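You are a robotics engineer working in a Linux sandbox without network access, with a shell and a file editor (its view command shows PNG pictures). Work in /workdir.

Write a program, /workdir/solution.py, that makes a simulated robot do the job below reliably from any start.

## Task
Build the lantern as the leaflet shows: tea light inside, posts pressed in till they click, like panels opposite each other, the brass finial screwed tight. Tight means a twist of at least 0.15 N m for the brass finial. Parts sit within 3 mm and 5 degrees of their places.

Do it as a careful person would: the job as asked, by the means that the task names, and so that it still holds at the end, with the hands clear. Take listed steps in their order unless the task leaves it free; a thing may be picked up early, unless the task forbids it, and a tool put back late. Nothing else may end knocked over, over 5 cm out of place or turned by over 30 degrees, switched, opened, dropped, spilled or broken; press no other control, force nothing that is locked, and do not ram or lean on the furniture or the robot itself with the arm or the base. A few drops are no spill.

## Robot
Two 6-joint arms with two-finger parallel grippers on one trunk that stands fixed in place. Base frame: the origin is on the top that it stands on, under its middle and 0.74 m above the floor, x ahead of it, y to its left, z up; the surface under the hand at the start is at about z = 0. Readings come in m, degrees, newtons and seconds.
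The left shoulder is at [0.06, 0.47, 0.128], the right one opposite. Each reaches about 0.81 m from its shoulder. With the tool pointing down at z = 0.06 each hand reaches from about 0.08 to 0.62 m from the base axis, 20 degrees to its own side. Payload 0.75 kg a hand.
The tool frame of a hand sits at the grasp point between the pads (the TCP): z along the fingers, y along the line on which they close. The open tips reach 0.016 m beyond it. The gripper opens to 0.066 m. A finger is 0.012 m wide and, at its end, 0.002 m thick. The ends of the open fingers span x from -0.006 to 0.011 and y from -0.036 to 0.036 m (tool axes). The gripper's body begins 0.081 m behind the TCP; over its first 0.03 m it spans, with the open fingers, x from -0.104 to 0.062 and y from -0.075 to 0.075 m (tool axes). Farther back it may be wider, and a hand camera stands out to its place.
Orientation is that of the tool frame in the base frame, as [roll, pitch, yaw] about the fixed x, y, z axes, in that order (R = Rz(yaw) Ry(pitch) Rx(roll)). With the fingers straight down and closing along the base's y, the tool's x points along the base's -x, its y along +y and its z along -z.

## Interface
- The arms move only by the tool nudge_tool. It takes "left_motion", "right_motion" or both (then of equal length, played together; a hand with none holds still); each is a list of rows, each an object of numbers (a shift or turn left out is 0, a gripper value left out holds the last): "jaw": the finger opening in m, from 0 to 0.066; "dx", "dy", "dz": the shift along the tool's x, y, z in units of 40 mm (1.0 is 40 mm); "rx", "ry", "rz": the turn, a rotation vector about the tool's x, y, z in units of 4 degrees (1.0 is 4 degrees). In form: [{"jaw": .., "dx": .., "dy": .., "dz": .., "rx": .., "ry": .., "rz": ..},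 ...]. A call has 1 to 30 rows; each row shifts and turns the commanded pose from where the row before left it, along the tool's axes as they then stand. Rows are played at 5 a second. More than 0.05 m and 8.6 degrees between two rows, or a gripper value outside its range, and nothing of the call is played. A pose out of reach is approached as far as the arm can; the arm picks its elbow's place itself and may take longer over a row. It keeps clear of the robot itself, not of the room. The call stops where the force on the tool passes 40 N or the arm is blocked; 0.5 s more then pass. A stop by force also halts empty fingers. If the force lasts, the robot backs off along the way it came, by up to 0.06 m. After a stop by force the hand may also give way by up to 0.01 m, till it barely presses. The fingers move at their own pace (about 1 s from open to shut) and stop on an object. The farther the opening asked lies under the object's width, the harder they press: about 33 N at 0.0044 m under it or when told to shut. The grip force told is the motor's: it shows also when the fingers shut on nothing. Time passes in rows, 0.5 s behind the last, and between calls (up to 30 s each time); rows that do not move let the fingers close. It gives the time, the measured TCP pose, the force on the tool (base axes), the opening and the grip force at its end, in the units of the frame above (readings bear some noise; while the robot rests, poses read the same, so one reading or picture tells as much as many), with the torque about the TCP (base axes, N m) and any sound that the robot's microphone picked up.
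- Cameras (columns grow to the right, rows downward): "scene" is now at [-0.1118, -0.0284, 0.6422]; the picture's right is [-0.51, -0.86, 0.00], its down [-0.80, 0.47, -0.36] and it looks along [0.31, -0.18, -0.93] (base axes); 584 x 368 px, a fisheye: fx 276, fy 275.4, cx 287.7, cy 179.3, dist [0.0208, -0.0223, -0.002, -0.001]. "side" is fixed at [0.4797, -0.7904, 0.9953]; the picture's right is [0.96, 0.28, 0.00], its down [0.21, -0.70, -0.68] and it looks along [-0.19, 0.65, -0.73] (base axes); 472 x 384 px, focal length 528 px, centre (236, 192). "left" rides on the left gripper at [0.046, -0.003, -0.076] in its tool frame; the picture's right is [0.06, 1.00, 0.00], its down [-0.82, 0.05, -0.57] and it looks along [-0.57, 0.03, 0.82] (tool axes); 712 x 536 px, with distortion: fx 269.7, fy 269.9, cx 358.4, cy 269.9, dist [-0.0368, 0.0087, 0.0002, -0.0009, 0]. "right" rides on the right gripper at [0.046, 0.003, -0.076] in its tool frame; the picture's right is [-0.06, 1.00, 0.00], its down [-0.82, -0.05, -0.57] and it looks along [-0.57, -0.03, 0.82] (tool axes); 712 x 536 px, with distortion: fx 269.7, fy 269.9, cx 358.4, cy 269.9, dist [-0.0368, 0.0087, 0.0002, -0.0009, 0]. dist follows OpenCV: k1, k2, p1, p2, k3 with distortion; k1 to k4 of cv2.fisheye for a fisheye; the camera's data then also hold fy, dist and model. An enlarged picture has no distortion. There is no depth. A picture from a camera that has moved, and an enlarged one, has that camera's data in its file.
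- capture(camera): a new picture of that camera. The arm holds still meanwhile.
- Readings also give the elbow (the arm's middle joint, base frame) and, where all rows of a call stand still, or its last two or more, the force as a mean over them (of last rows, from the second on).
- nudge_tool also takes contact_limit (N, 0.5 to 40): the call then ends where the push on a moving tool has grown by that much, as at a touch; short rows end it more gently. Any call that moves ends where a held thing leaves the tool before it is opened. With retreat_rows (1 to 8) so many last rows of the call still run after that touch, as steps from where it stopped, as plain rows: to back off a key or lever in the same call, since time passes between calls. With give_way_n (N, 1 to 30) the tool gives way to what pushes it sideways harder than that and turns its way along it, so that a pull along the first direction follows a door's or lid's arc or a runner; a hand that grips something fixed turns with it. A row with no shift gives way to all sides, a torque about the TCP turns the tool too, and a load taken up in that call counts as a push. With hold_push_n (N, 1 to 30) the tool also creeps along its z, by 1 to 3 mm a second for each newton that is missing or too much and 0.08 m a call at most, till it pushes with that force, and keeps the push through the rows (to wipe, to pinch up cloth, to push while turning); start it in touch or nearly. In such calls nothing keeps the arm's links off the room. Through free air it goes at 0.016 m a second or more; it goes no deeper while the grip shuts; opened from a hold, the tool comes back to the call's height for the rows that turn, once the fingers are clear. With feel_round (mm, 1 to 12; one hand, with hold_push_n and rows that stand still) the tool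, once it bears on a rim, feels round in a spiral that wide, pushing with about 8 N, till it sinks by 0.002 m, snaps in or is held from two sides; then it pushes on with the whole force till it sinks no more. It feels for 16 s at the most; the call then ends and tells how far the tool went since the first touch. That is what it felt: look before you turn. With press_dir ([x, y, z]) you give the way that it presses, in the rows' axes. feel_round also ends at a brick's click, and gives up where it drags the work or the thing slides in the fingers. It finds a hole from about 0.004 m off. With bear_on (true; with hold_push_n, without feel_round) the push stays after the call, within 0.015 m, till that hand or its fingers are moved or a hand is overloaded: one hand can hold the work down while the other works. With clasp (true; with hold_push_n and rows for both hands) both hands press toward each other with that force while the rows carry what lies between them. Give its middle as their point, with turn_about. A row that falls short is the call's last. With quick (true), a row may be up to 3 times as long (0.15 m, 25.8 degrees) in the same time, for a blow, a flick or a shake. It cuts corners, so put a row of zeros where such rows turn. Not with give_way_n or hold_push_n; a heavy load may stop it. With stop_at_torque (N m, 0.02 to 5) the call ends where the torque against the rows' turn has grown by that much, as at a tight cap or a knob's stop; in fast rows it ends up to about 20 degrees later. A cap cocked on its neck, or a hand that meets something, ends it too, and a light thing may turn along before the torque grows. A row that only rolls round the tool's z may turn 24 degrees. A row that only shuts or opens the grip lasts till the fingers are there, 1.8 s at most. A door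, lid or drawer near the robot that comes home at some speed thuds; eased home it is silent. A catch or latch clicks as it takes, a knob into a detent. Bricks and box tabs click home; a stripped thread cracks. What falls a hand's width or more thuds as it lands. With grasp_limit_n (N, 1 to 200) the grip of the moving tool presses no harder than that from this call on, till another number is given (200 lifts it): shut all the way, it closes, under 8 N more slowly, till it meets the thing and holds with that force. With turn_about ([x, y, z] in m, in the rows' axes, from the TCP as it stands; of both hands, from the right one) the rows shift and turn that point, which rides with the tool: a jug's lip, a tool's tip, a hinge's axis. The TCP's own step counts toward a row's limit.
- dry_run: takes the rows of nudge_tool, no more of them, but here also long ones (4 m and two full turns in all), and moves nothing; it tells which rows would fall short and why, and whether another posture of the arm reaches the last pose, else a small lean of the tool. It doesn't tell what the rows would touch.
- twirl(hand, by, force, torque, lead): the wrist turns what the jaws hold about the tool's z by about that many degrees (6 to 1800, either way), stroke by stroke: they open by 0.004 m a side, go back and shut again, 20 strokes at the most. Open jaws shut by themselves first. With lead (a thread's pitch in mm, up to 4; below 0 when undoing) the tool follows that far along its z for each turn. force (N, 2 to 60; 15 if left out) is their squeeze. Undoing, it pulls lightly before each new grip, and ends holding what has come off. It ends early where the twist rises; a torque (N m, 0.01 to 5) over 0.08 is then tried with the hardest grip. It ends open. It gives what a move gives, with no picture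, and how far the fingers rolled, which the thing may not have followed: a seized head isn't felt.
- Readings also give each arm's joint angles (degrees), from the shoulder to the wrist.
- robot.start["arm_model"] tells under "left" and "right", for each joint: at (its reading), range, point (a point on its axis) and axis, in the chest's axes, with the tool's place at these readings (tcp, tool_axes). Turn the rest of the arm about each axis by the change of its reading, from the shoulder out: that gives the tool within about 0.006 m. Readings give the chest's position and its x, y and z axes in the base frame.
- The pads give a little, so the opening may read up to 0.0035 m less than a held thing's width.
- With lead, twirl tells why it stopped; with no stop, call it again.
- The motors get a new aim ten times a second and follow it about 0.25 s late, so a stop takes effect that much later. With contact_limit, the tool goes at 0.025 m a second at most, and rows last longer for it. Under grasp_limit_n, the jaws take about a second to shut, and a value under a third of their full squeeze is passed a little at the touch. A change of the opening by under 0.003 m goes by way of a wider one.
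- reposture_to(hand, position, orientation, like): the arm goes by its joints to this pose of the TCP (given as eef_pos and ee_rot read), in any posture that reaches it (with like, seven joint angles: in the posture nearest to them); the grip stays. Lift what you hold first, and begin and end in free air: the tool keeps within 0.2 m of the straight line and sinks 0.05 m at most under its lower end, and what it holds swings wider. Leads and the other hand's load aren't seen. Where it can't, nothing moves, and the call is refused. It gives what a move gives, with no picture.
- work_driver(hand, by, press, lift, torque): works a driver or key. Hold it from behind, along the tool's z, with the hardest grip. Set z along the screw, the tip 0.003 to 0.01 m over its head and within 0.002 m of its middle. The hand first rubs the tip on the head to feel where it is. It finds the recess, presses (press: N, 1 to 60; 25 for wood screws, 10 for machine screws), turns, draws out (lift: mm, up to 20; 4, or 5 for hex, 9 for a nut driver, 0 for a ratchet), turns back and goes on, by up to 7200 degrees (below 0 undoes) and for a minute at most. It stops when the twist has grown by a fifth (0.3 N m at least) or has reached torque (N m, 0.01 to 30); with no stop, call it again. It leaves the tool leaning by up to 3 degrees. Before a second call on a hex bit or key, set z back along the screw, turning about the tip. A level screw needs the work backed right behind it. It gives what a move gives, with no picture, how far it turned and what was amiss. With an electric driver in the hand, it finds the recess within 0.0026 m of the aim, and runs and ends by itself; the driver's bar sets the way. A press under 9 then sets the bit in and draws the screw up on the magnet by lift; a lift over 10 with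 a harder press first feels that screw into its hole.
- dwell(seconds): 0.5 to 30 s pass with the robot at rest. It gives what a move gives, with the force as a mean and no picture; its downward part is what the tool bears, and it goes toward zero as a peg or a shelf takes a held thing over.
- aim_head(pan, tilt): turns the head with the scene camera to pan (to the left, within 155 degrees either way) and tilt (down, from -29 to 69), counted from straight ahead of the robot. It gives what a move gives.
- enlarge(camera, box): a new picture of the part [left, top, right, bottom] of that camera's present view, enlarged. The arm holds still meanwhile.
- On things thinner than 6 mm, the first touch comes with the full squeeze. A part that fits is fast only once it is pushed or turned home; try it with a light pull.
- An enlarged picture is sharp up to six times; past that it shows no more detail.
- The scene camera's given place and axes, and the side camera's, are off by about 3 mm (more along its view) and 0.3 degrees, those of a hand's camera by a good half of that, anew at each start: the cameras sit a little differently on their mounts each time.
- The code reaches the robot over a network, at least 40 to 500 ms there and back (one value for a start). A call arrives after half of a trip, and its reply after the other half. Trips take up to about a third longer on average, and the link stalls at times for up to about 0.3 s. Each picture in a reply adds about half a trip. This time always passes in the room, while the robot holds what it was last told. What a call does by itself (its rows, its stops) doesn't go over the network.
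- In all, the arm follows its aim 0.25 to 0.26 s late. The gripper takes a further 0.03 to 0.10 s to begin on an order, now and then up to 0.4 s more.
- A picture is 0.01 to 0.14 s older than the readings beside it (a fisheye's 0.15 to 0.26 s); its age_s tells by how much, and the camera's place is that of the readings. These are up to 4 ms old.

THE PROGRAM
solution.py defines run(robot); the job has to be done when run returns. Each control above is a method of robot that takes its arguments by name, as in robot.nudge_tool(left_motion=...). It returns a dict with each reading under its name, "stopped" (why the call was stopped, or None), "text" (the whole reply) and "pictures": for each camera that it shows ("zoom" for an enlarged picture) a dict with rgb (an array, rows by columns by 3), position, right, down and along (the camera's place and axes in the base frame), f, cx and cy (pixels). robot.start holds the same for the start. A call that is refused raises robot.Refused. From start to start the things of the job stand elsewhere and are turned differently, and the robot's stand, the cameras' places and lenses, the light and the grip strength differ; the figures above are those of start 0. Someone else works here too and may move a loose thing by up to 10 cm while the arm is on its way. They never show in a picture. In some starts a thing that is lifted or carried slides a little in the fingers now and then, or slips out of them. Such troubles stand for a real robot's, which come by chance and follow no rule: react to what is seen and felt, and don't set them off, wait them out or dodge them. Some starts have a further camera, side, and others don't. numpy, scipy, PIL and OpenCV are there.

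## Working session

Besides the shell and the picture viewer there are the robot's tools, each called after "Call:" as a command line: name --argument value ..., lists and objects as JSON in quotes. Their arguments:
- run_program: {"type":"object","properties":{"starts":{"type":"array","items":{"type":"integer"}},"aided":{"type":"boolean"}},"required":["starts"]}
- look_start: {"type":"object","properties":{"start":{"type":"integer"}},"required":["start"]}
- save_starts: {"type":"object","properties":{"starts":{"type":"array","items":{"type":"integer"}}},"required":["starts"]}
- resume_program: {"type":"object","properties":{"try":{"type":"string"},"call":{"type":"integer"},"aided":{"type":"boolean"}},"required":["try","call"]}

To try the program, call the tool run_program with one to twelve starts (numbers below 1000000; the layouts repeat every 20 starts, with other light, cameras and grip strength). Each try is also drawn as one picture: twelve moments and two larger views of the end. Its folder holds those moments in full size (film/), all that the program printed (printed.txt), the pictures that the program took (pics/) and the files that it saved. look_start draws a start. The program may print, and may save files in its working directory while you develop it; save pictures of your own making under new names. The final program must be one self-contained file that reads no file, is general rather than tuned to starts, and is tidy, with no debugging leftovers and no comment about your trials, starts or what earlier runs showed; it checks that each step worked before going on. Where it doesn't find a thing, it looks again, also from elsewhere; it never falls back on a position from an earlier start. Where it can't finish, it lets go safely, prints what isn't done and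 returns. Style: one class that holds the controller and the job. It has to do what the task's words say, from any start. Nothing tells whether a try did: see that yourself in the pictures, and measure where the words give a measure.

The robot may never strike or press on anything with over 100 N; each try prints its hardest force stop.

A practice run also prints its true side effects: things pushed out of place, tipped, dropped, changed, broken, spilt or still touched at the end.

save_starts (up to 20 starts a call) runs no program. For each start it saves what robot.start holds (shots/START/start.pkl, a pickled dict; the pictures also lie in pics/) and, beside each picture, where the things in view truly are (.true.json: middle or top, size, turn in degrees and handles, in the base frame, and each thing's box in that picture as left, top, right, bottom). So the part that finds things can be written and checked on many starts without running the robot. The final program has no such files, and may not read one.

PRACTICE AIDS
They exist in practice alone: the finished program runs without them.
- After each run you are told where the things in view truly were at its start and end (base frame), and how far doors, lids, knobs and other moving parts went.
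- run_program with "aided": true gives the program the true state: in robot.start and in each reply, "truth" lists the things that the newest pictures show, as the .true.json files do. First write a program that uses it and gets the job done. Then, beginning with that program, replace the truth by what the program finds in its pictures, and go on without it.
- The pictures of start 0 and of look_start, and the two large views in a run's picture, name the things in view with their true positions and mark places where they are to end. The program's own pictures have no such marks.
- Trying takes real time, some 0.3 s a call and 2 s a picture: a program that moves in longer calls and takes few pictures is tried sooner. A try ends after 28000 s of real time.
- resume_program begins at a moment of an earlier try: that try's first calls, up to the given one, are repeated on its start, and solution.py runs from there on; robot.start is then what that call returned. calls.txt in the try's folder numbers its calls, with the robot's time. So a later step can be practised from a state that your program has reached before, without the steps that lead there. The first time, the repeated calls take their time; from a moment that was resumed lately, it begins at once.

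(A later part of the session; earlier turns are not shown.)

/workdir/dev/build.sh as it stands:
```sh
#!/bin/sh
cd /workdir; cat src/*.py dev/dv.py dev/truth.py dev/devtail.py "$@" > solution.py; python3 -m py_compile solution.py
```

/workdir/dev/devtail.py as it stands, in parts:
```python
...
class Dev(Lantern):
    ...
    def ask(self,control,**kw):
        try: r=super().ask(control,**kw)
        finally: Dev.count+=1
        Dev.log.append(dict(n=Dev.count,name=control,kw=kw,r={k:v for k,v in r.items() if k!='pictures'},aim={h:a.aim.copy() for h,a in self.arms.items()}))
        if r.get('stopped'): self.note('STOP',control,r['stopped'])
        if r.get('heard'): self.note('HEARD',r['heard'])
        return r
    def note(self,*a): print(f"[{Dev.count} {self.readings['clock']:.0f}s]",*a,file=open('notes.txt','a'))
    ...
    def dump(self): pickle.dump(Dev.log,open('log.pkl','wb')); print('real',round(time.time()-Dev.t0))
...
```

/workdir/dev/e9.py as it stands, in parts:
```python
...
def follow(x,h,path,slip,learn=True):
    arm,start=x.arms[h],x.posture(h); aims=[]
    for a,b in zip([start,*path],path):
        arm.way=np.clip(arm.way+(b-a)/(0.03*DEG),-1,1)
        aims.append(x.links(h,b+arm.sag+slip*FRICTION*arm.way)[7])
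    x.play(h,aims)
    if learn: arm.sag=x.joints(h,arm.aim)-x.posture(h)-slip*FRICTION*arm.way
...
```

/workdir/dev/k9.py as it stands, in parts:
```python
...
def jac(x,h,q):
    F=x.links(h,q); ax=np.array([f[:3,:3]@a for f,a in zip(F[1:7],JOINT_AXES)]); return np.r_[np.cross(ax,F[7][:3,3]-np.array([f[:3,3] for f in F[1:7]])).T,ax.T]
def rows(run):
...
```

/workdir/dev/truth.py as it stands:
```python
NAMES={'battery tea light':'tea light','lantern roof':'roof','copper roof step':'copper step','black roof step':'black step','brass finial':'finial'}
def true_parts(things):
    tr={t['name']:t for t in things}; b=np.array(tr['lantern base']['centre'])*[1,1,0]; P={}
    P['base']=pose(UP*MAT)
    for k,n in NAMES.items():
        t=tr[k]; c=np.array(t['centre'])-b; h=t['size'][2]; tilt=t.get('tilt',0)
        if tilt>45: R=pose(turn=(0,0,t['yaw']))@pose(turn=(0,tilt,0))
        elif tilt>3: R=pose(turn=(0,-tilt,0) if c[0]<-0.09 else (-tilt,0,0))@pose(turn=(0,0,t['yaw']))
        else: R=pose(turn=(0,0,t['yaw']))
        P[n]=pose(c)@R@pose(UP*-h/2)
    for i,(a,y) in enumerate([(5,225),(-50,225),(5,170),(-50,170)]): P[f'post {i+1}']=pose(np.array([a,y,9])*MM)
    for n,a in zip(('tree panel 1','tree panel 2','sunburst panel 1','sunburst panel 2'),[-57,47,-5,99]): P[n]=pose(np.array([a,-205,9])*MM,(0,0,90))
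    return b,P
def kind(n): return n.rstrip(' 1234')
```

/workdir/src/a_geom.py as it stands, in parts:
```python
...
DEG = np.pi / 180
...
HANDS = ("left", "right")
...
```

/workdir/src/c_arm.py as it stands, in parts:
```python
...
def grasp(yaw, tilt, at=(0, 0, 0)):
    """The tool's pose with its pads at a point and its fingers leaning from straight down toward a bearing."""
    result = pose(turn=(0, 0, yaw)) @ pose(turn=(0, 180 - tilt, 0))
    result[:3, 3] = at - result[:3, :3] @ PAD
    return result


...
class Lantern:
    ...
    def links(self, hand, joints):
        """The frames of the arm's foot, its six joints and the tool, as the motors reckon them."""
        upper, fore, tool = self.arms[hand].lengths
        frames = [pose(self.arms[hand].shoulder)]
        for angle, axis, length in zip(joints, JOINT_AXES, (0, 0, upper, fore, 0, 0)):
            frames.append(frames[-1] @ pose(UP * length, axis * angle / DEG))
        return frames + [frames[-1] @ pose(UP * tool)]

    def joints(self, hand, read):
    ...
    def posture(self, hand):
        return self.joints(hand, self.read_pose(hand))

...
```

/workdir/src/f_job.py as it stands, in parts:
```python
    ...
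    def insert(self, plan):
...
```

View /workdir/out/a.png

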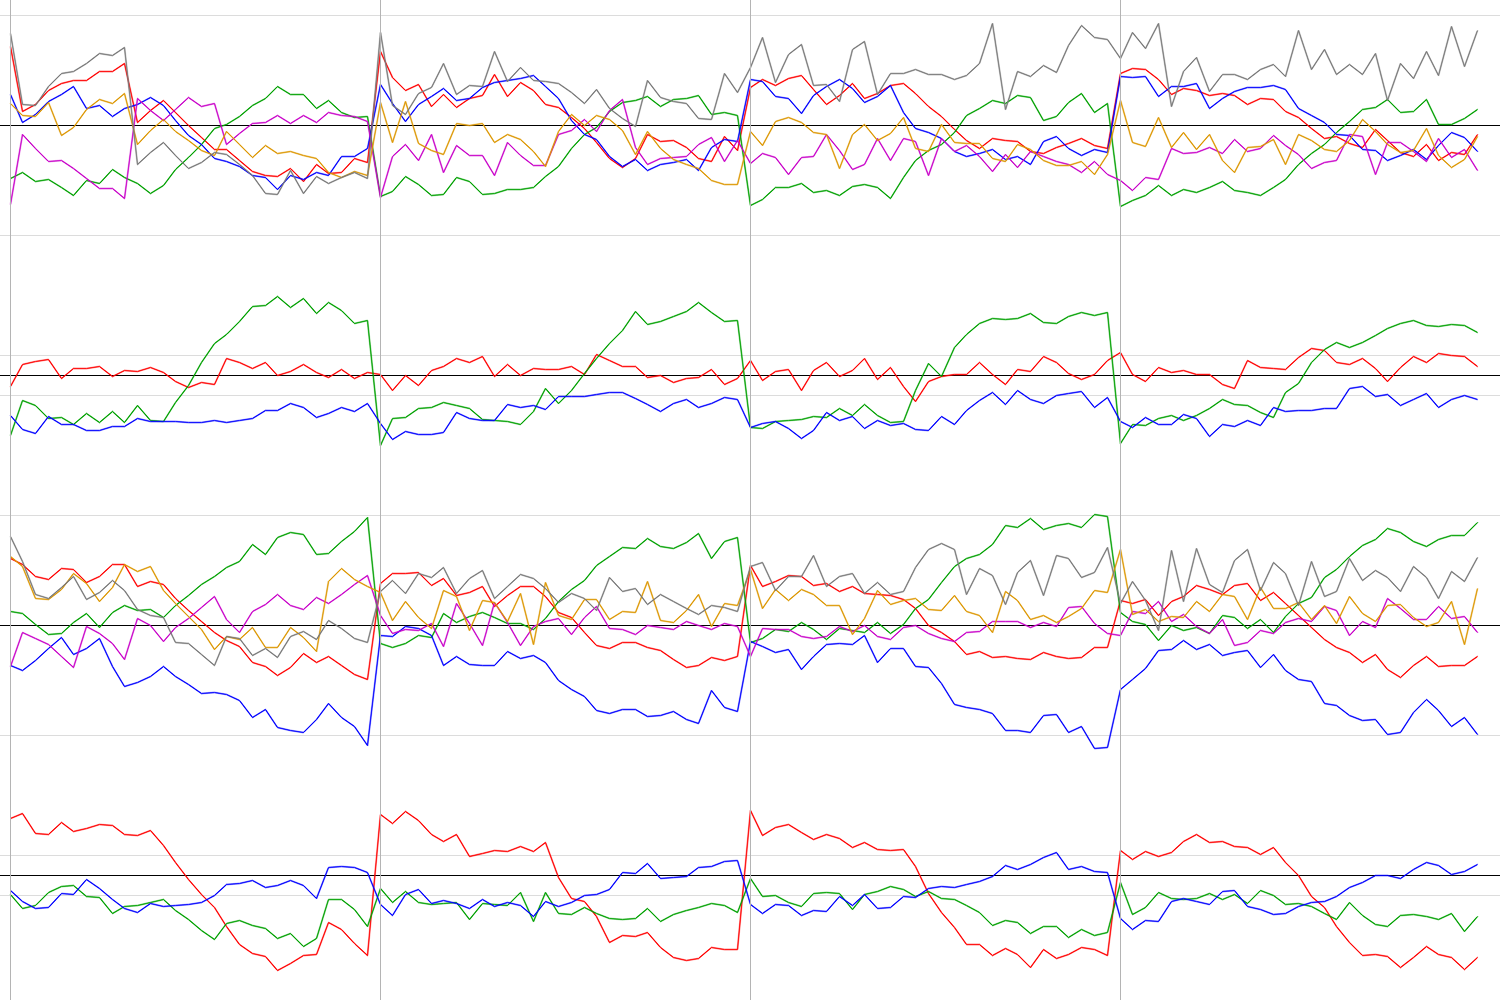

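```bash
cd /workdir; cat > dev/k15.py <<'E'
import sys; sys.path.insert(0,'dev'); from k9 import *
D=pickle.load(open(sys.argv[1],'rb')); x=Lantern(SimpleNamespace(start=pickle.load(open('shots/2/start.pkl','rb'))))
for h in HANDS:
    S=[d for d in D if d[1]==h and d[0]!='-']; Q=np.array([(d[2]-d[3])/DEG for d in S]).reshape(4,28,6); T=np.array([-jac(x,h,d[3]).T@d[4] for d in S]).reshape(4,28,6)
    print(h,'lag+',Q[:,3:12].mean((0,1)),'lag-',Q[:,21:].mean((0,1)),'\n  tau+',T[:,3:12].mean((0,1)),T[:,3:12].std((0,1)),'tau-',T[:,21:].mean((0,1)),T[:,21:].std((0,1)))
    for k in range(28): print(k,Q[0,k],T[0,k]) if h=='left' else 0
E
python3 dev/k15.py runs/016_start2/D.pkl; python3 dev/k9.py
```

```text
left lag+ [ 0.3  -0.57  0.28 -0.26 -0.09  0.41] lag- [-0.26  0.15 -0.27 -0.19 -0.34  0.25] 
  tau+ [-0.14  0.    2.22  0.4   1.55  0.1 ] [0.25 0.26 0.64 0.1  0.32 0.04] tau- [ 0.05 -0.64 -2.7  -0.39 -1.61  0.03] [0.22 0.29 0.5  0.17 0.23 0.11]
0 [ 0.12 -0.44  0.02 -0.09  0.09  0.18] [-0.1   0.02  2.07  0.35  1.48  0.05]
1 [ 0.19 -0.52  0.1  -0.21  0.08  0.17] [-0.6  -0.24  2.32  0.27  1.76  0.1 ]
2 [ 0.31 -0.49  0.21 -0.34  0.2   0.35] [-0.16  0.43  3.18  0.61  2.05  0.14]
3 [ 0.38 -0.57  0.28 -0.32 -0.09  0.47] [-0.32  0.05  1.95  0.26  1.44  0.14]
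4 [ 0.4  -0.64  0.35 -0.39 -0.02  0.49] [-0.47  0.26  2.79  0.25  1.91  0.07]
5 [ 0.4  -0.5   0.15 -0.49  0.14  0.56] [-0.45  0.56  3.07  0.36  1.94  0.1 ]
6 [ 0.49 -0.54  0.18 -0.58  0.24  0.65] [-0.03  0.09  2.62  0.43  1.84  0.05]
7 [ 0.48 -0.4   0.08 -0.57  0.19  0.63] [-0.08  0.46  3.    0.52  1.82  0.1 ]
8 [ 0.56 -0.47  0.15 -0.66  0.29  0.71] [0.08 0.06 2.65 0.51 1.78 0.04]
9 [ 0.02 -0.53  0.19  0.24 -0.18 -0.36] [-0.08 -0.06  1.91  0.27  1.41  0.07]
10 [ 0.13 -0.62  0.25  0.14 -0.05 -0.25] [0.04 0.35 3.05 0.61 1.97 0.11]
11 [ 0.22 -0.55  0.18  0.04  0.05 -0.16] [-0.24  0.48  2.98  0.44  1.83  0.06]
12 [ 0.11 -0.41  0.04  0.14 -0.06 -0.28] [-0.13  0.13  2.75  0.45  1.88  0.08]
13 [-0.   -0.29 -0.09  0.25 -0.15 -0.4 ] [0.18 0.32 1.68 0.43 1.04 0.1 ]
14 [-0.11 -0.18 -0.18  0.17 -0.24 -0.34] [-0.32 -0.52  0.24 -0.09  0.39 -0.06]
15 [-0.22 -0.03 -0.3   0.2  -0.28 -0.25] [ 0.41 -0.89 -2.22 -0.25 -1.13 -0.1 ]
16 [-0.22  0.01 -0.33 -0.18 -0.06 -0.27] [-0.6  -0.07 -0.08 -0.25 -0.12 -0.01]
17 [-0.32  0.08 -0.38 -0.08 -0.17 -0.36] [ 0.08 -0.55 -1.61 -0.24 -0.96 -0.04]
18 [-0.42  0.18 -0.46  0.02 -0.29 -0.45] [-0.04 -0.08 -1.23 -0.16 -0.88  0.04]
19 [-0.46  0.24 -0.48  0.02 -0.19 -0.62] [-0.05 -0.6  -2.74 -0.52 -1.69 -0.08]
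20 [-0.46  0.35 -0.59  0.09 -0.26 -0.63] [ 0.04 -0.46 -2.23 -0.4  -1.42 -0.12]
21 [-0.39  0.27 -0.46  0.01 -0.24 -0.41] [-0.03 -0.71 -3.15 -0.56 -1.81 -0.1 ]
22 [-0.51  0.28 -0.5   0.09 -0.27 -0.62] [ 0.17 -0.35 -2.24 -0.38 -1.48 -0.13]
23 [-0.36  0.15 -0.43  0.02 -0.3  -0.47] [ 0.16 -0.79 -3.24 -0.55 -1.98 -0.12]
24 [-0.44  0.22 -0.46  0.11 -0.43 -0.53] [ 0.25 -0.34 -2.49 -0.34 -1.64 -0.09]
25 [-0.43  0.11 -0.29  0.09 -0.47 -0.48] [-0.12 -1.05 -3.19 -0.67 -1.78 -0.13]
26 [-0.3   0.07 -0.28  0.07 -0.42 -0.43] [ 0.29 -1.15 -3.36 -0.48 -1.77 -0.08]
27 [-0.34  0.08 -0.21  0.03 -0.46 -0.49] [ 0.09 -0.8  -2.94 -0.48 -1.71 -0.08]
right lag+ [ 0.35  0.02 -0.28 -0.07  0.22  0.39] lag- [-0.33  0.82 -0.88  0.09  0.13  0.26] 
  tau+ [0.41 0.1  2.34 0.26 1.64 0.1 ] [0.28 0.36 0.94 0.13 0.49 0.03] tau- [-0.5  -0.61 -2.22 -0.13 -1.33  0.05] [0.15 0.37 1.1  0.09 0.59 0.08]
013_start1 left 21 28.5/0.15/0.89/0.40 253.5/-0.15/0.39/1.33 221.3/0.43/0.26/1.12 6.2/0.31/2.86/0.51 49.9/0.82/1.30/0.54 2.8/0.03/1.28/0.55
013_start1 right 33 30.9/-0.07/0.64/0.26 137.2/0.18/0.46/0.56 141.8/-0.66/0.81/0.45 11.3/-0.08/1.05/0.45 71.2/-0.12/0.98/0.42 7.2/0.03/0.68/0.38
013_start3 left 22 5.1/0.12/4.09/0.41 105.2/-0.59/0.77/0.58 236.5/1.35/0.26/0.45 9.3/0.14/1.46/0.45 -95.7/-0.09/-0.57/0.28 5.2/0.01/0.85/0.56
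013_start3 right 39 69.8/-0.09/0.39/0.53 115.7/0.47/0.69/0.61 234.2/-0.80/0.40/0.58 18.6/-0.15/0.89/0.50 72.6/-0.01/1.14/0.27 9.9/0.04/0.42/0.49
013_start12 left 46 83.1/-0.14/0.31/1.39 118.9/-0.05/0.71/0.51 212.6/0.11/0.37/0.83 26.9/0.27/0.82/0.85 83.3/-0.18/0.92/0.64 13.0/-0.03/0.94/0.59Traceback (most recent call last):
  File "/workdir/dev/k9.py", line 21, in <module>
    for h,D in rows(run).items():
               ~~~~^^^^^
  File "/workdir/dev/k9.py", line 6, in rows
    L=pickle.load(open(f'/workdir/runs/{run}/log.pkl','rb')); s=int(run.split('start')[1])%20
                  ~~~~^^^^^^^^^^^^^^^^^^^^^^^^^^^^^^^^^^^^^
FileNotFoundError: [Errno 2] No such file or directory: '/workdir/runs/011_start7/log.pkl'
```

```bash
cd /workdir; cat > dev/k16.py <<'E'
import sys; sys.path.insert(0,'dev'); from k9 import *
L=pickle.load(open('runs/016_start2/log.pkl','rb')); x=Lantern(SimpleNamespace(start=pickle.load(open('shots/2/start.pkl','rb'))))
np.set_printoptions(precision=3)
for h in HANDS:
  print(x.robot.start[h+'_eef_pos'],x.robot.start[h+'_ee_rot'])
  for e in L[3:31]:
    A=e['aim'][h]; R=Rotation.from_matrix(A[:3,:3]); r=e['r']
    print(np.round(A[:3,3]*1e3,1),np.round(np.array(r[h+'_eef_pos'])*1e3,1),np.round(R.as_euler('xyz',degrees=True),2),r[h+'_ee_rot'],R.as_quat())
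E
python3 dev/k16.py
```

```text
[0.2788, 0.2195, 0.326] [179.2, -0.7, 179.9]
[272.6 146.9 268.2] [273.1 145.6 265.5] [179.11  30.    89.78] [179.4, 29.7, 90.0] [ 0.683  0.683 -0.178  0.188]
[272.3 147.6 268.2] [273.  146.1 265.3] [179.21  29.99  89.81] [179.4, 29.6, 89.9] [ 0.683  0.683 -0.179  0.187]
[272.  148.4 268.3] [272.8 146.2 266.2] [179.31  29.99  89.83] [179.3, 29.7, 89.9] [ 0.683  0.683 -0.179  0.187]
[271.8 149.1 268.3] [271.6 147.  265.8] [179.4   29.99  89.86] [179.7, 29.5, 90.0] [ 0.683  0.683 -0.18   0.186]
[271.5 149.9 268.3] [271.8 147.4 265.8] [179.5   29.99  89.88] [179.7, 29.5, 90.0] [ 0.683  0.683 -0.18   0.186]
[271.2 150.6 268.3] [271.5 148.7 265.5] [179.6   29.99  89.9 ] [179.7, 29.5, 90.1] [ 0.683  0.683 -0.181  0.185]
[270.9 151.4 268.3] [271.3 149.  265.5] [179.7   30.    89.93] [179.7, 29.5, 90.1] [ 0.683  0.683 -0.181  0.185]
[270.6 152.1 268.3] [270.5 150.3 265.7] [179.8   30.    89.95] [179.8, 29.5, 90.1] [ 0.683  0.683 -0.182  0.184]
[270.3 152.9 268.3] [270.5 150.5 265.7] [179.9   30.    89.98] [179.8, 29.5, 90.1] [ 0.683  0.683 -0.182  0.184]
[270.  153.6 268.3] [270.2 152.1 266.1] [180.  30.  90.] [-179.6, 29.8, 89.8] [ 0.683  0.683 -0.183  0.183]
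[269.7 154.4 268.3] [270.1 152.1 266. ] [-179.9    30.     90.02] [-179.6, 29.8, 89.8] [ 0.683  0.683 -0.184  0.182]
[269.4 155.1 268.3] [269.5 152.8 266. ] [-179.8    30.01   90.05] [-179.6, 29.8, 89.8] [ 0.683  0.683 -0.184  0.182]
[269.7 154.4 268.3] [269.4 153.  266. ] [-179.9    30.     90.02] [-179.6, 29.8, 89.8] [ 0.683  0.683 -0.184  0.182]
[270.  153.6 268.3] [269.4 153.1 265.9] [180.  30.  90.] [-179.6, 29.8, 89.8] [ 0.683  0.683 -0.183  0.183]
[270.3 152.9 268.3] [269.9 153.5 265.9] [179.9   30.    89.98] [-179.7, 29.7, 89.9] [ 0.683  0.683 -0.182  0.184]
[270.6 152.1 268.3] [270.1 153.7 266. ] [179.8   30.    89.95] [-179.7, 29.7, 90.1] [ 0.683  0.683 -0.182  0.184]
[270.9 151.4 268.3] [271.7 153.4 265.9] [179.7   30.    89.93] [179.7, 29.6, 89.9] [ 0.683  0.683 -0.181  0.185]
[271.2 150.6 268.3] [271.8 153.3 266. ] [179.6   29.99  89.9 ] [179.7, 29.6, 89.9] [ 0.683  0.683 -0.181  0.185]
[271.5 149.9 268.3] [271.8 153.3 266.1] [179.5   29.99  89.88] [179.7, 29.6, 89.9] [ 0.683  0.683 -0.18   0.186]
[271.8 149.1 268.3] [272.4 152.6 266.5] [179.4   29.99  89.86] [179.4, 29.7, 89.7] [ 0.683  0.683 -0.18   0.186]
[272.  148.4 268.3] [272.  152.3 266.5] [179.31  29.99  89.83] [179.4, 29.7, 89.7] [ 0.683  0.683 -0.179  0.187]
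[272.3 147.6 268.2] [272.5 151.  266.8] [179.21  29.99  89.81] [179.3, 29.7, 89.8] [ 0.683  0.683 -0.179  0.187]
[272.6 146.9 268.2] [273.1 150.7 266.6] [179.11  30.    89.78] [179.2, 29.7, 89.7] [ 0.683  0.683 -0.178  0.188]
[272.9 146.1 268.2] [273.  149.2 266.1] [179.01  30.    89.76] [179.2, 29.6, 89.7] [ 0.683  0.683 -0.177  0.189]
[273.1 145.4 268.2] [273.  149.  266.3] [178.91  30.    89.73] [179.2, 29.6, 89.7] [ 0.683  0.683 -0.177  0.189]
[273.4 144.6 268.2] [273.7 147.8 266.6] [178.81  30.    89.7 ] [179.1, 29.6, 89.7] [ 0.683  0.683 -0.176  0.19 ]
[273.7 143.8 268.2] [273.5 146.4 266.4] [178.71  30.    89.68] [179.0, 29.6, 89.6] [ 0.683  0.683 -0.176  0.19 ]
[274.  143.1 268.2] [274.1 145.8 266.8] [178.61  30.01  89.65] [178.8, 29.6, 89.5] [ 0.683  0.683 -0.175  0.191]
[0.3449, -0.065, 0.2211] [-178.9, -0.8, -179.5]
[ 276.2 -146.3  269.3] [ 279.3 -148.   268. ] [ 179.39   15.97 -120.13] [179.5, 16.2, -120.1] [-0.495  0.858  0.074  0.118]
[ 275.4 -146.9  269.3] [ 277.5 -148.4  267.6] [ 179.46   15.86 -120.11] [179.4, 15.8, -120.3] [-0.495  0.858  0.073  0.117]
[ 274.7 -147.4  269.2] [ 276.7 -148.3  267.6] [ 179.52   15.75 -120.1 ] [179.4, 15.7, -120.3] [-0.495  0.858  0.072  0.117]
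[ 273.9 -147.9  269.2] [ 276.5 -148.5  268.3] [ 179.59   15.64 -120.08] [179.4, 15.8, -120.3] [-0.495  0.858  0.071  0.116]
[ 273.1 -148.5  269.2] [ 275.3 -149.   268.2] [ 179.66   15.54 -120.07] [179.4, 15.8, -120.2] [-0.495  0.858  0.07   0.116]
[ 272.4 -149.   269.1] [ 274.7 -150.1  268.9] [ 179.73   15.43 -120.05] [179.8, 15.7, -120.2] [-0.495  0.858  0.069  0.115]
[ 271.6 -149.6  269.1] [ 274.1 -150.7  268.4] [ 179.79   15.32 -120.04] [179.8, 15.4, -120.2] [-0.495  0.858  0.068  0.115]
[ 270.8 -150.1  269. ] [ 273.3 -152.   267.8] [ 179.86   15.21 -120.03] [179.8, 15.3, -120.2] [-0.496  0.858  0.067  0.114]
[ 270.1 -150.6  269. ] [ 272.1 -152.2  267.3] [ 179.93   15.11 -120.01] [179.7, 15.3, -120.3] [-0.496  0.859  0.066  0.114]
[ 269.3 -151.2  269. ] [ 271.3 -152.7  267.1] [-180.   15. -120.] [-179.9, 15.1, -120.2] [-0.496  0.859  0.065  0.113]
[ 268.6 -151.7  268.9] [ 270.8 -153.1  267.5] [-179.93   14.89 -119.99] [-179.9, 15.1, -120.3] [-0.496  0.859  0.064  0.113]
[ 267.8 -152.3  268.9] [ 269.3 -153.5  267.3] [-179.86   14.79 -119.97] [-180.0, 14.8, -120.3] [-0.496  0.859  0.063  0.112]
[ 268.6 -151.7  268.9] [ 269.2 -153.5  267.4] [-179.93   14.89 -119.99] [180.0, 14.8, -120.4] [-0.496  0.859  0.064  0.113]
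[ 269.3 -151.2  269. ] [ 269.1 -153.4  267.5] [-180.   15. -120.] [-180.0, 14.8, -120.3] [-0.496  0.859  0.065  0.113]
[ 270.1 -150.6  269. ] [ 269.1 -153.4  267.6] [ 179.93   15.11 -120.01] [-180.0, 14.8, -120.3] [-0.496  0.859  0.066  0.114]
[ 270.8 -150.1  269. ] [ 269.2 -153.3  268. ] [ 179.86   15.21 -120.03] [-180.0, 14.8, -120.3] [-0.496  0.858  0.067  0.114]
[ 271.6 -149.6  269.1] [ 269.  -152.   268.6] [ 179.79   15.32 -120.04] [179.8, 15.1, -120.0] [-0.495  0.858  0.068  0.115]
[ 272.4 -149.   269.1] [ 268.9 -151.3  268.7] [ 179.73   15.43 -120.05] [179.6, 15.2, -120.0] [-0.495  0.858  0.069  0.115]
[ 273.1 -148.5  269.2] [ 269.2 -151.   268.9] [ 179.66   15.54 -120.07] [179.7, 15.4, -120.0] [-0.495  0.858  0.07   0.116]
[ 273.9 -147.9  269.2] [ 269.8 -150.6  268.6] [ 179.59   15.64 -120.08] [179.7, 15.3, -119.9] [-0.495  0.858  0.071  0.116]
[ 274.7 -147.4  269.2] [ 269.9 -150.6  268.7] [ 179.52   15.75 -120.1 ] [179.7, 15.4, -119.9] [-0.495  0.858  0.072  0.117]
[ 275.4 -146.9  269.3] [ 271.  -149.8  269. ] [ 179.46   15.86 -120.11] [179.6, 15.7, -119.8] [-0.495  0.858  0.073  0.117]
[ 276.2 -146.3  269.3] [ 272.2 -149.9  268.8] [ 179.39   15.97 -120.13] [179.5, 15.7, -119.9] [-0.495  0.858  0.074  0.118]
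[ 277.  -145.8  269.4] [ 273.  -149.   268.2] [ 179.32   16.08 -120.15] [179.5, 15.6, -119.9] [-0.495  0.858  0.075  0.118]
[ 277.8 -145.3  269.4] [ 275.4 -146.5  269.8] [ 179.26   16.19 -120.16] [179.5, 16.5, -119.8] [-0.495  0.858  0.076  0.119]
[ 278.5 -144.8  269.5] [ 275.8 -146.   269.9] [ 179.19   16.29 -120.18] [179.5, 16.7, -119.8] [-0.494  0.858  0.077  0.119]
[ 279.3 -144.3  269.5] [ 275.9 -146.   269.9] [ 179.12   16.4  -120.19] [179.5, 16.7, -119.8] [-0.494  0.857  0.078  0.12 ]
[ 280.1 -143.7  269.6] [ 276.1 -146.3  269.7] [ 179.06   16.51 -120.21] [179.5, 16.7, -119.8] [-0.494  0.857  0.079  0.12 ]
```

```bash
cd /workdir; cat > dev/k17.py <<'E'
import sys; sys.path.insert(0,'dev'); from k9 import *
D=pickle.load(open('runs/016_start2/D.pkl','rb')); x=Lantern(SimpleNamespace(start=pickle.load(open('shots/2/start.pkl','rb'))))
for h in HANDS:
    S=[d for d in D if d[1]==h and d[0]!='-']; Q=np.array([d[3]/DEG for d in S]).reshape(4,28,6); P=np.array([x.links(h,d[3])[7][:3,3]*1e3 for d in S]).reshape(4,28,3)
    dQ=np.diff(Q,axis=1); dP=np.diff(P,axis=1)
    for k in [*range(11),*range(19,27)]: print(h[0],k,*[np.round(dP[v,k],1) for v in (0,2,3)],dQ[0,k],dQ[3,k])
E
python3 dev/k17.py
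```

```text
l 0 [-0.1  0.5 -0.2] [0.2 1.1 0.1] [-0.6  0.7  0.5] [ 0.04 -0.02  0.02  0.03  0.11  0.11] [ 0.12 -0.15  0.09 -0.22  0.13  0.25]
l 1 [-0.2  0.1  0.9] [-0.2  0.8 -0.3] [ 0.4  1.1 -0.3] [-0.02 -0.12 -0.01  0.02 -0.02 -0.07] [ 0.18 -0.19  0.28 -0.08 -0.16 -0.13]
l 2 [-1.2  0.8 -0.4] [-1.3  0.8 -0.5] [-0.5  0.9 -0. ] [ 0.03 -0.02  0.03 -0.11  0.39 -0.02] [ 0.24 -0.01  0.01 -0.38  0.37  0.86]
l 3 [ 0.2  0.4 -0. ] [0.7 0.9 0.4] [-0.2  0.5  0.5] [ 0.08 -0.03  0.03 -0.03  0.03  0.08] [ 0.05 -0.16  0.1  -0.05 -0.03 -0.22]
l 4 [-0.3  1.3 -0.3] [0.1 0.7 0.9] [-0.5  1.  -0.2] [ 0.1  -0.24  0.3  -0.01 -0.06  0.03] [ 0.12 -0.07  0.08 -0.11  0.25 -0.03]
l 5 [-0.2  0.3  0. ] [-1.   1.2 -0.4] [-0.3  1.1 -0.9] [ 0.01 -0.07  0.07 -0.    0.    0.01] [ 0.15 -0.15  0.32 -0.15 -0.04  0.41]
l 6 [-0.8  1.3  0.2] [0.  0.4 0.2] [-0.8  1.2  0.6] [ 0.11 -0.23  0.2  -0.11  0.14  0.12] [ 0.08 -0.15  0.01 -0.04  0.34 -0.05]
l 7 [ 0.   0.2 -0. ] [ 0.3  1.3 -0.6] [-0.5  0.5 -0.1] [ 0.03 -0.03  0.03 -0.01  0.01  0.03] [ 0.12 -0.02  0.04 -0.23  0.21  0.1 ]
l 8 [-0.3  1.6  0.4] [-1.3  0.2  0.4] [1.1 0.7 0.3] [ 0.64 -0.04  0.06 -1.    0.56  1.16] [ 0.18 -0.08  0.06  0.01 -0.12  0.15]
l 9 [-0.1  0.  -0.1] [ 0.3  0.4 -0.2] [-0.6  0.4 -0.2] [-0.01 -0.01  0.03  0.   -0.02 -0.01] [ 0.04 -0.06  0.11 -0.13  0.09  0.01]
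l 10 [-0.6  0.7  0. ] [-1.3  0.8  0.1] [-0.4  0.5  0.9] [ 0.01 -0.17  0.17 -0.    0.    0.01] [ 0.11 -0.18  0.07 -0.22  0.04  0.05]
l 19 [-0.4 -0.3 -0. ] [ 1.  -0.7  0.7] [-0.4 -0.4  0.1] [-0.09 -0.01  0.01  0.03 -0.03 -0.09] [ 0.    0.03 -0.01 -0.19  0.03  0.33]
l 20 [ 0.5 -1.3  0.3] [ 0.2 -0.5 -0.5] [ 1.  -0.5 -0.6] [-0.17  0.17 -0.23  0.18 -0.12 -0.32] [ 0.01  0.22 -0.14  0.1  -0.03 -0.44]
l 21 [ 0.6 -0.3 -0.2] [ 1.  -1.2 -0.2] [ 0.8 -0.6  0.3] [ 0.02  0.09 -0.06  0.02 -0.07  0.11] [-0.06  0.1  -0.15  0.18 -0.12  0.04]
l 22 [-0.1 -1.5 -0.5] [ 0.  -0.8  0.4] [ 0.  -1.   0.3] [-0.25  0.23 -0.17  0.16 -0.07 -0.25] [-0.21 -0.01 -0.01  0.19 -0.3  -0.35]
l 23 [-0.  -0.2  0.2] [-0.3 -0.4  0.1] [ 0.7 -0.8 -0.7] [-0.03  0.03 -0.07  0.01  0.03 -0.04] [ 0.05  0.33 -0.23 -0.1   0.14  0.11]
l 24 [ 0.7 -1.2  0.3] [ 0.  -0.6  0.1] [ 0.2 -0.7  0.4] [-0.11  0.21 -0.27  0.12 -0.05 -0.15] [-0.17  0.1  -0.21  0.27  0.01 -0.54]
l 25 [-0.2 -1.4 -0.2] [ 0.5 -0.9 -0.8] [ 0.2 -0.8  0.2] [-0.23  0.14 -0.11  0.12 -0.15 -0.14] [-0.08  0.05 -0.05  0.03 -0.17  0.26]
l 26 [ 0.6 -0.6  0.4] [ 1.  -0.6  0.5] [-0.2 -1.1 -0.2] [-0.07  0.09 -0.17  0.14 -0.06 -0.05] [-0.29  0.02  0.02  0.29 -0.31 -0.43]
r 0 [-1.8 -0.4 -0.4] [-0.4 -0.5  0.4] [-0.4 -0.2  0.4] [ 0.21 -0.    0.01 -0.05  0.39  0.4 ] [ 0.07 -0.07  0.   -0.07  0.06  0.27]
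r 1 [-0.8  0.1 -0. ] [-0.6 -0.9 -0.1] [-1.   0.2 -0.1] [ 0.13 -0.01 -0.01 -0.04  0.11  0.13] [ 0.25  0.04 -0.07 -0.21  0.2   0.37]
r 2 [-0.2 -0.2  0.7] [-1.2 -0.7 -0.5] [-0.6 -0.8  1. ] [ 0.   -0.11  0.    0.01  0.    0.  ] [-0.03 -0.23  0.09  0.08  0.06 -0.62]
r 3 [-1.2 -0.5 -0.1] [-1.1  0.1  0.2] [-0.2 -0.6  0.1] [ 0.1  -0.21  0.25 -0.   -0.04  0.  ] [ 0.05 -0.06  0.03 -0.16  0.12  0.56]
r 4 [-0.6 -1.1  0.7] [-0.5 -0.5 -0.1] [-0.4 -0.5 -0.2] [ 0.22 -0.18  0.05 -0.47  0.2   0.3 ] [ 0.   -0.12  0.18  0.01 -0.05 -0.38]
r 5 [-0.6 -0.6 -0.5] [-1.  -0.6  0.7] [-1.2 -0.3 -0.2] [ 0.04  0.03  0.01 -0.03  0.26  0.04] [ 0.14 -0.05  0.06 -0.03  0.19  0.43]
r 6 [-0.8 -1.3 -0.6] [-1.2 -1.3 -0.5] [-0.7 -0.8  0.6] [-0.01 -0.24  0.36 -0.   -0.02 -0.01] [ 0.14 -0.27  0.2  -0.23 -0.05  0.17]
r 7 [-1.2 -0.2 -0.5] [-0.5  0.2  0.5] [-1.  -0.3 -0. ] [ 0.11 -0.17  0.28  0.05 -0.11  0.19] [ 0.03 -0.08  0.07  0.14  0.12 -0.19]
r 8 [-0.8 -0.5 -0.2] [-1.1 -0.4 -0.7] [-0.8 -1.  -0.8] [ 0.3  -0.05  0.06 -0.47  0.16  0.27] [ 0.08  0.    0.08 -0.13  0.31  0.  ]
r 9 [-0.5 -0.4  0.4] [-0.8 -0.3  0. ] [-1.1  0.1 -0.2] [ 0.05 -0.11  0.04 -0.04  0.06  0.15] [ 0.26 -0.18  0.25 -0.21 -0.19  0.47]
r 10 [-1.5 -0.4 -0.2] [-0.7 -0.7  0.5] [-0.4 -0.8 -0.3] [ 0.13 -0.03  0.01  0.05  0.31  0.12] [ 0.02  0.02 -0.02 -0.08  0.29 -0.16]
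r 19 [ 0.1 -0.   0.1] [ 0.5  0.4 -0.2] [0.7 0.4 0. ] [-0.02 -0.05  0.06  0.01 -0.1  -0.02] [ 0.03 -0.    0.04 -0.17 -0.25 -0.04]
r 20 [1.1 0.8 0.3] [0.1 0.  0.3] [ 0.2  1.1 -0.1] [-0.17  0.06 -0.07  0.2  -0.27 -0.3 ] [-0.03  0.14 -0.11  0.19 -0.11  0.03]
r 21 [ 1.2 -0.1 -0.2] [1.7 0.9 0.4] [1.3 0.6 0.5] [-0.23  0.11 -0.09  0.14 -0.02 -0.15] [-0.21  0.19 -0.28  0.2   0.02 -0.33]
r 22 [ 0.8  0.9 -0.6] [0.3 0.5 0.3] [1.3 0.4 0.4] [-0.02  0.28 -0.22 -0.    0.03 -0.02] [-0.18  0.15 -0.22  0.1  -0.02  0.  ]
r 23 [2.4 2.5 1.6] [ 1.   0.  -0.8] [ 0.4  0.4 -0.1] [-0.16  0.09 -0.25  0.15 -0.74 -0.28] [-0.01  0.04 -0.   -0.02 -0.14  0.09]
r 24 [0.4 0.5 0.1] [1.1 0.9 0.2] [ 0.6  0.8 -0.4] [-0.02 -0.01  0.03  0.02 -0.22 -0.02] [-0.11  0.06  0.05  0.21 -0.29 -0.34]
r 25 [0.1 0.  0. ] [ 0.7  0.2 -0.2] [ 0.2 -0.4  0.2] [-0.01  0.01 -0.01  0.    0.   -0.01] [-0.1   0.1  -0.18  0.08  0.29 -0.01]
r 26 [ 0.2 -0.3 -0.2] [0.5 0.7 0. ] [1.4 1.3 0.4] [-0.06 -0.03  0.07  0.02 -0.04 -0.06] [-0.18 -0.02  0.06  0.24 -0.62 -0.32]
```

```bash
cd /workdir; cat > dev/k18.py <<'E'
import sys; sys.path.insert(0,'dev'); from k9 import *
D=pickle.load(open('runs/016_start2/D.pkl','rb')); x=Lantern(SimpleNamespace(start=pickle.load(open('shots/2/start.pkl','rb'))))
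for h in HANDS:
    S=[d for d in D if d[1]==h and d[0]!='-']; Q=np.array([d[3]/DEG for d in S]).reshape(4,28,6); C=np.array([d[2]/DEG for d in S]).reshape(4,28,6)
    for k in range(28): print(h[0],k,'cmd6',C[0,k,5].round(2),'lag6',(C-Q)[1:,k,5],'lag4',(C-Q)[:,k,3],'lag5',(C-Q)[:,k,4],'lag1',(C-Q)[:,k,0])
E
python3 dev/k18.py | head -28
```

```text
l 0 cmd6 46.76 lag6 [0.18 0.8  0.84] lag4 [-0.09 -0.29 -0.26 -0.6 ] lag5 [ 0.09 -0.16 -0.18 -0.16] lag1 [0.12 0.43 0.41 0.52]
l 1 cmd6 46.86 lag6 [0.1  0.39 0.7 ] lag4 [-0.21 -0.18 -0.29 -0.48] lag5 [ 0.08  0.21  0.03 -0.2 ] lag1 [0.19 0.32 0.35 0.5 ]
l 2 cmd6 46.96 lag6 [0.29 0.64 0.93] lag4 [-0.34 -0.33 -0.45 -0.49] lag5 [ 0.2  -0.17  0.07  0.07] lag1 [0.31 0.37 0.42 0.42]
l 3 cmd6 47.06 lag6 [0.34 0.73 0.17] lag4 [-0.32 -0.09 -0.29 -0.21] lag5 [-0.09 -0.23  0.02 -0.2 ] lag1 [0.38 0.17 0.45 0.28]
l 4 cmd6 47.16 lag6 [0.56 0.36 0.49] lag4 [-0.39 -0.43 -0.28 -0.26] lag5 [-0.02 -0.27 -0.07 -0.07] lag1 [0.4  0.28 0.32 0.33]
l 5 cmd6 47.26 lag6 [0.28 0.36 0.62] lag4 [-0.49 -0.18 -0.09 -0.25] lag5 [ 0.14  0.02 -0.08 -0.22] lag1 [0.4  0.16 0.19 0.31]
l 6 cmd6 47.36 lag6 [0.36 0.21 0.31] lag4 [-0.58 -0.28 -0.23 -0.2 ] lag5 [ 0.24 -0.01 -0.4  -0.08] lag1 [0.49 0.24 0.27 0.26]
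l 7 cmd6 47.46 lag6 [0.35 0.68 0.46] lag4 [-0.57 -0.28 -0.4  -0.26] lag5 [ 0.19  0.01 -0.08 -0.32] lag1 [0.48 0.27 0.37 0.29]
l 8 cmd6 47.56 lag6 [0.67 0.76 0.46] lag4 [-0.66 -0.46 -0.36 -0.14] lag5 [ 0.29 -0.16  0.   -0.43] lag1 [0.56 0.46 0.24 0.27]
l 9 cmd6 47.66 lag6 [0.39 0.27 0.41] lag4 [ 0.24 -0.16 -0.12 -0.24] lag5 [-0.18 -0.09 -0.14 -0.21] lag1 [0.02 0.26 0.29 0.19]
l 10 cmd6 47.76 lag6 [0.52 0.47 0.5 ] lag4 [ 0.14 -0.28 -0.33 -0.21] lag5 [-0.05 -0.13 -0.08 -0.19] lag1 [0.13 0.38 0.36 0.24]
l 11 cmd6 47.86 lag6 [0.41 0.47 0.55] lag4 [ 0.04 -0.37 -0.13 -0.09] lag5 [ 0.05 -0.24  0.06 -0.13] lag1 [0.22 0.32 0.38 0.23]
l 12 cmd6 47.76 lag6 [0.4  0.5  0.44] lag4 [ 0.14 -0.37 -0.15 -0.19] lag5 [-0.06 -0.38 -0.21 -0.36] lag1 [0.11 0.19 0.28 0.13]
l 13 cmd6 47.66 lag6 [0.38 0.46 0.86] lag4 [ 0.25 -0.08 -0.46 -0.27] lag5 [-0.15 -0.06 -0.24 -0.09] lag1 [-0.    0.16  0.17  0.07]
l 14 cmd6 47.56 lag6 [0.3  0.46 0.5 ] lag4 [ 0.17 -0.05 -0.12 -0.4 ] lag5 [-0.24  0.09  0.   -0.14] lag1 [-0.11  0.07  0.08 -0.03]
l 15 cmd6 47.46 lag6 [0.2  0.41 0.69] lag4 [ 0.2   0.05 -0.24 -0.34] lag5 [-0.28 -0.01 -0.16 -0.22] lag1 [-0.22 -0.03 -0.04 -0.12]
l 16 cmd6 47.36 lag6 [0.32 0.45 0.46] lag4 [-0.18 -0.06 -0.19 -0.32] lag5 [-0.06  0.08 -0.17 -0.24] lag1 [-0.22 -0.16 -0.14 -0.1 ]
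l 17 cmd6 47.26 lag6 [0.15 0.56 0.55] lag4 [-0.08  0.14 -0.29 -0.08] lag5 [-0.17  0.05 -0.17 -0.14] lag1 [-0.32 -0.3  -0.22 -0.17]
l 18 cmd6 47.16 lag6 [0.06 0.92 0.46] lag4 [ 0.02  0.23 -0.42 -0.11] lag5 [-0.29 -0.05 -0.3   0.05] lag1 [-0.42 -0.39 -0.12 -0.21]
l 19 cmd6 47.06 lag6 [-0.02  0.14  0.65] lag4 [ 0.02 -0.2  -0.27 -0.45] lag5 [-0.19 -0.27 -0.33 -0.05] lag1 [-0.46 -0.3  -0.14 -0.04]
l 20 cmd6 46.96 lag6 [0.4  0.48 0.22] lag4 [ 0.09 -0.36 -0.39 -0.16] lag5 [-0.26 -0.06 -0.18 -0.18] lag1 [-0.46 -0.08 -0.15 -0.14]
l 21 cmd6 46.86 lag6 [0.25 0.44 0.56] lag4 [ 0.01 -0.31 -0.24 -0.16] lag5 [-0.24 -0.21 -0.22 -0.25] lag1 [-0.39 -0.15 -0.24 -0.25]
l 22 cmd6 46.76 lag6 [0.21 0.55 0.42] lag4 [ 0.09 -0.29 -0.29 -0.24] lag5 [-0.27 -0.31 -0.33 -0.23] lag1 [-0.51 -0.14 -0.26 -0.29]
l 23 cmd6 46.66 lag6 [0.19 0.48 0.66] lag4 [ 0.02 -0.29 -0.33 -0.33] lag5 [-0.3  -0.36 -0.37 -0.03] lag1 [-0.36 -0.2  -0.21 -0.18]
l 24 cmd6 46.56 lag6 [0.06 0.72 0.45] lag4 [ 0.11 -0.18 -0.36 -0.13] lag5 [-0.43 -0.39 -0.37 -0.28] lag1 [-0.44 -0.3  -0.17 -0.33]
l 25 cmd6 46.46 lag6 [0.05 0.91 0.89] lag4 [ 0.09 -0.11 -0.43 -0.29] lag5 [-0.47 -0.51 -0.33 -0.39] lag1 [-0.43 -0.33 -0.12 -0.25]
l 26 cmd6 46.36 lag6 [0.47 0.8  0.53] lag4 [ 0.07 -0.33 -0.33 -0.22] lag5 [-0.42 -0.54 -0.45 -0.32] lag1 [-0.3  -0.1  -0.18 -0.27]
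l 27 cmd6 46.26 lag6 [0.29 0.77 0.86] lag4 [ 0.03 -0.14 -0.45 -0.42] lag5 [-0.46 -0.54 -0.26 -0.1 ] lag1 [-0.34 -0.23 -0.21 -0.08]
```

```bash
cd /workdir; cat > dev/e11.py <<'E'
def main(x):
    D=[]
    G={'left':grasp(-90,30,(0.27,0.15,0.26)),'right':grasp(90,30,(0.27,-0.15,0.26))}
    for h in HANDS: x.follow(h,list(np.linspace(x.posture(h),x.joints(h,G[h]),15)[1:]))
    Q={h:x.joints(h,G[h]) for h in HANDS}
    def go(seq,tag):
        x.ask('nudge_tool',**{h+'_motion':x.rows(h,[x.links(h,Q[h]+q)[7] for q in seq[h]]) for h in HANDS})
        for h in HANDS: D.append((tag,h,Q[h]+seq[h][-1],x.posture(h),np.r_[x.readings[h+'_wrist_force'],x.readings[h+'_wrist_torque']]))
    I=np.eye(6)*DEG
    for j in range(3):
        u={'left':I[j]*0.05,'right':I[j+3]*0.1}
        go({h:[-u[h]*40,-u[h]*20,-u[h]*8,u[h]*0] for h in HANDS},'-')
        for k in range(1,23): go({h:[u[h]*k] for h in HANDS},'a')
    pickle.dump(D,open('D.pkl','wb'))
    for h in HANDS:
        S=[d for d in D if d[1]==h]
        for a,b in zip(S,S[1:]): x.note(h[0],b[0],((b[3]-a[3])/DEG).round(2),((b[2]-b[3])/DEG).round(2))
E
sh dev/build.sh dev/e11.py; python3 dev/mock.py 1
```

```text
calls 71 real 0.3603475093841553
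```

Call:
run_program --starts '[2]'

```text
start 2: the program ran to its end; ended at 83 s after 71 calls; force stops 0; side effects: none; picture: runs/017_start2/film.png
truly, at the start (base frame, m): battery tea light middle [0.483, -0.066, 0.029], turned 140.0 degrees; copper tree panel middle [0.258, -0.1, 0.061], turned -90.0 degrees; gold sunburst panel middle [0.31, -0.1, 0.061], turned -90.0 degrees; copper tree panel middle [0.362, -0.1, 0.061], turned -90.0 degrees; gold sunburst panel middle [0.414, -0.1, 0.061], turned -90.0 degrees; lantern roof middle [0.437, 0.327, 0.038], turned -87.0 degrees; copper roof step middle [0.444, 0.099, 0.015], turned 147.0 degrees; black roof step middle [0.491, 0.183, 0.015], turned 131.0 degrees; grooved post middle [0.265, 0.275, 0.071], turned -90.0 degrees; grooved post middle [0.32, 0.275, 0.071], turned -90.0 degrees; grooved post middle [0.265, 0.33, 0.071], turned -90.0 degrees; grooved post middle [0.32, 0.33, 0.071], turned -90.0 degrees; brass finial middle [0.424, 0.159, 0.027], turned 32.0 degrees; lantern project board middle [0.365, 0.105, 0.015], turned -90.0 degrees; lantern base middle [0.315, 0.105, 0.02], turned -90.0 degrees; blue t-shirt middle [0.459, -0.31, 0.038]
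truly, at the end (base frame, m): battery tea light middle [0.483, -0.066, 0.029], turned 140.0 degrees; copper tree panel middle [0.258, -0.1, 0.061], turned -90.0 degrees; gold sunburst panel middle [0.31, -0.1, 0.061], turned -90.0 degrees; copper tree panel middle [0.362, -0.1, 0.061], turned -90.0 degrees; gold sunburst panel middle [0.414, -0.1, 0.061], turned -90.0 degrees; lantern roof middle [0.437, 0.327, 0.038], turned -87.0 degrees; copper roof step middle [0.444, 0.099, 0.015], turned 147.0 degrees; black roof step middle [0.491, 0.183, 0.015], turned 131.0 degrees; grooved post middle [0.265, 0.275, 0.071], turned -90.0 degrees; grooved post middle [0.32, 0.275, 0.071], turned -90.0 degrees; grooved post middle [0.265, 0.33, 0.071], turned -90.0 degrees; grooved post middle [0.32, 0.33, 0.071], turned -90.0 degrees; brass finial middle [0.424, 0.159, 0.027], turned 32.0 degrees; lantern base middle [0.315, 0.105, 0.02], turned -90.0 degrees; lantern project board middle [0.365, 0.105, 0.015], turned -90.0 degrees; blue t-shirt middle [0.459, -0.31, 0.038]
real 87
```

```bash
cd /workdir; python3 - <<'E'
import pickle,numpy as np
D=pickle.load(open('runs/017_start2/D.pkl','rb'))
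for h,o in(('left',0),('right',3)):
    Q=np.degrees([d[3] for d in D if d[1]==h]).reshape(3,23,6)
    for j in range(3):
        print('joint',j+o+1); dq=np.round(np.diff(Q[j],axis=0)*100).astype(int)
        for i in range(6): print('   ',' '.join(f'{v:4d}' if abs(v)>2 else '   .' for v in dq[:,i]))
E
```

```text
joint 1
      14    .    3    .   26    .    4    .    3    3   10    3   10   20    3    3   16    5   16    .    .    .
      -5    .    .   -3    7    .   -4    .    .    .    .    .    .    4    .    .    .   -3   -3    .    .    .
       5    .    .    .   -7    .    7    .    4    .   -5    .    9   -6    .    .   -7    6    .   -4    .    .
       .    .    .    8   -6    .    4    .    .    .    .    .    .  -10    .    .    3  -10   -5   -4    8    .
       .    .    .   -6    6    .  -23    .   -4    .    3    .   -7   13    3    .   19   -8    8    6   -8    .
      -6    .    3   -4   33    .    3    .   -6    3    .    3    3   -6    .    3   -7    9    .   11   -4    .
joint 2
       .    .    .   -4    .    .   -8    .    .    .    .    .    .    9    .    .   -4    .    .    .    .    .
      27    .    .    3    5    .   23    .    .    .    .    3    .   19    .    .    4   39    .   13    .    .
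     -17    4    3   11   -3    4    .   -3    .    .    .    .    .   -3    .    .   -6    .    .   -3    .   -3
       .    .    .    .   -8    .    .   12    .    .    .    4    .   -4    .    .    9   -6    .    3    .    .
       5   -4    .  -33    6   -4   36    4    .    .    .   -8    .    3    .    .    7   37    .    .  -13    .
       5    .    .   -8    5    .   -8    3    .    .    .  -11    .   15    .    .   -7    8    .   -7    .    .
joint 3
       .   -4   -3    .    .    .   -4    .    .    3    .    .    .    5    .    .    .    .    .    .    .    .
      -7    .  -11   -9    .    .   -4    .    .    3   -4   -3    .    .    .    .    .    .    .    .    .   -3
      15   -3   25   17    3    .    .    .    3    .    8   29    3    9    3    .    .    .    .    8    .    3
       .    9   -4    .    .  -13    5    .    .   -8    .    .    .  -11    .   21    .    .    .    .    .    .
      -7    7  -10    7    .   42   -3    .    .    7   -3  -29    .  -13    .   53    .    .    .   -7    .    .
       4   -7   -5    5    .    4  -14    .    .    6    3    .    .   12    .  -16    .    .    .    3    .    .
joint 4
       .    3    .   -3    .    .    4    .    .   -8    .    .    3    .    .    .   -4    3    .    .    .    .
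       .    .    .   -3    .    .    .    .    .    .    .    .    .    .    .    .   -4    .    .    .   -5    .
      -4    .  -11    4   -6    6    .   -3    .    .    .    .    6    .    .    .    .    .    .    .    7    .
       .   10    .    9   14   27   25    .    .   44    .    .   19    .    .    .   20    .    .   64    .    .
       4    .    8   -7    5   -7    .    .    .    3    .    .  -16    .    .    .   -4    .  -13    6    .    .
       .    9    5   -6   -3    .    4    .    .  -13    .    .    3    .    .    .    .    3    .    .    .    .
joint 5
       .    4   -4    .    .    .    .   -5    .    .    .    .    .    .    .    .    .    .    .    .    .    .
      -4    .    .    .    .   -3    .    5    .    .   -8    .    .    7    .    .    .    .    .    .   -4    4
      10   -3    7    .    .    5    .   -7    .    .    7    3    .   -7    .    .   -3    .    .    .    4   -9
       .  -10  -19    .    .    .    .    7    .    .   24    .    .  -29    .    .    .   -4    4    .    .    .
      -5    6   34    .    .    .    .   40    .    .   42    .    .   59    .    .    .   -5    4    .    .   33
      -4    7    9    .    .    .    .  -23    .    .    .    .    .   18    .    .    .   12  -11    .    .    .
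joint 6
       .    .   -4    .    .    .    .    6    .    .   -4    4    .    .    .    .    5    .   -5    .    .    .
      -3    .    4    .    .    .    .   -6    .    .    .    7    .    4    .    .   -4    .    .    .    .    .
       3   -5   -5   -3   -6    .    .    4    .    .    7  -10    .   -6    .    4    .    .    .    .    .    3
       .    .    5    .  -16    .    .  -10    .    .    5   18    .    4    .   -3   -9    .    6    .   -4  -14
       .    3    7    .    .    .    .   -8    .    .   29  -22    .    6    .   -6   -7    .    5    .   -5    .
       .    3  -13    .   59    .    .    9    .    .   54    7    .  -10    .   43    8    .    .    .   12   56
```

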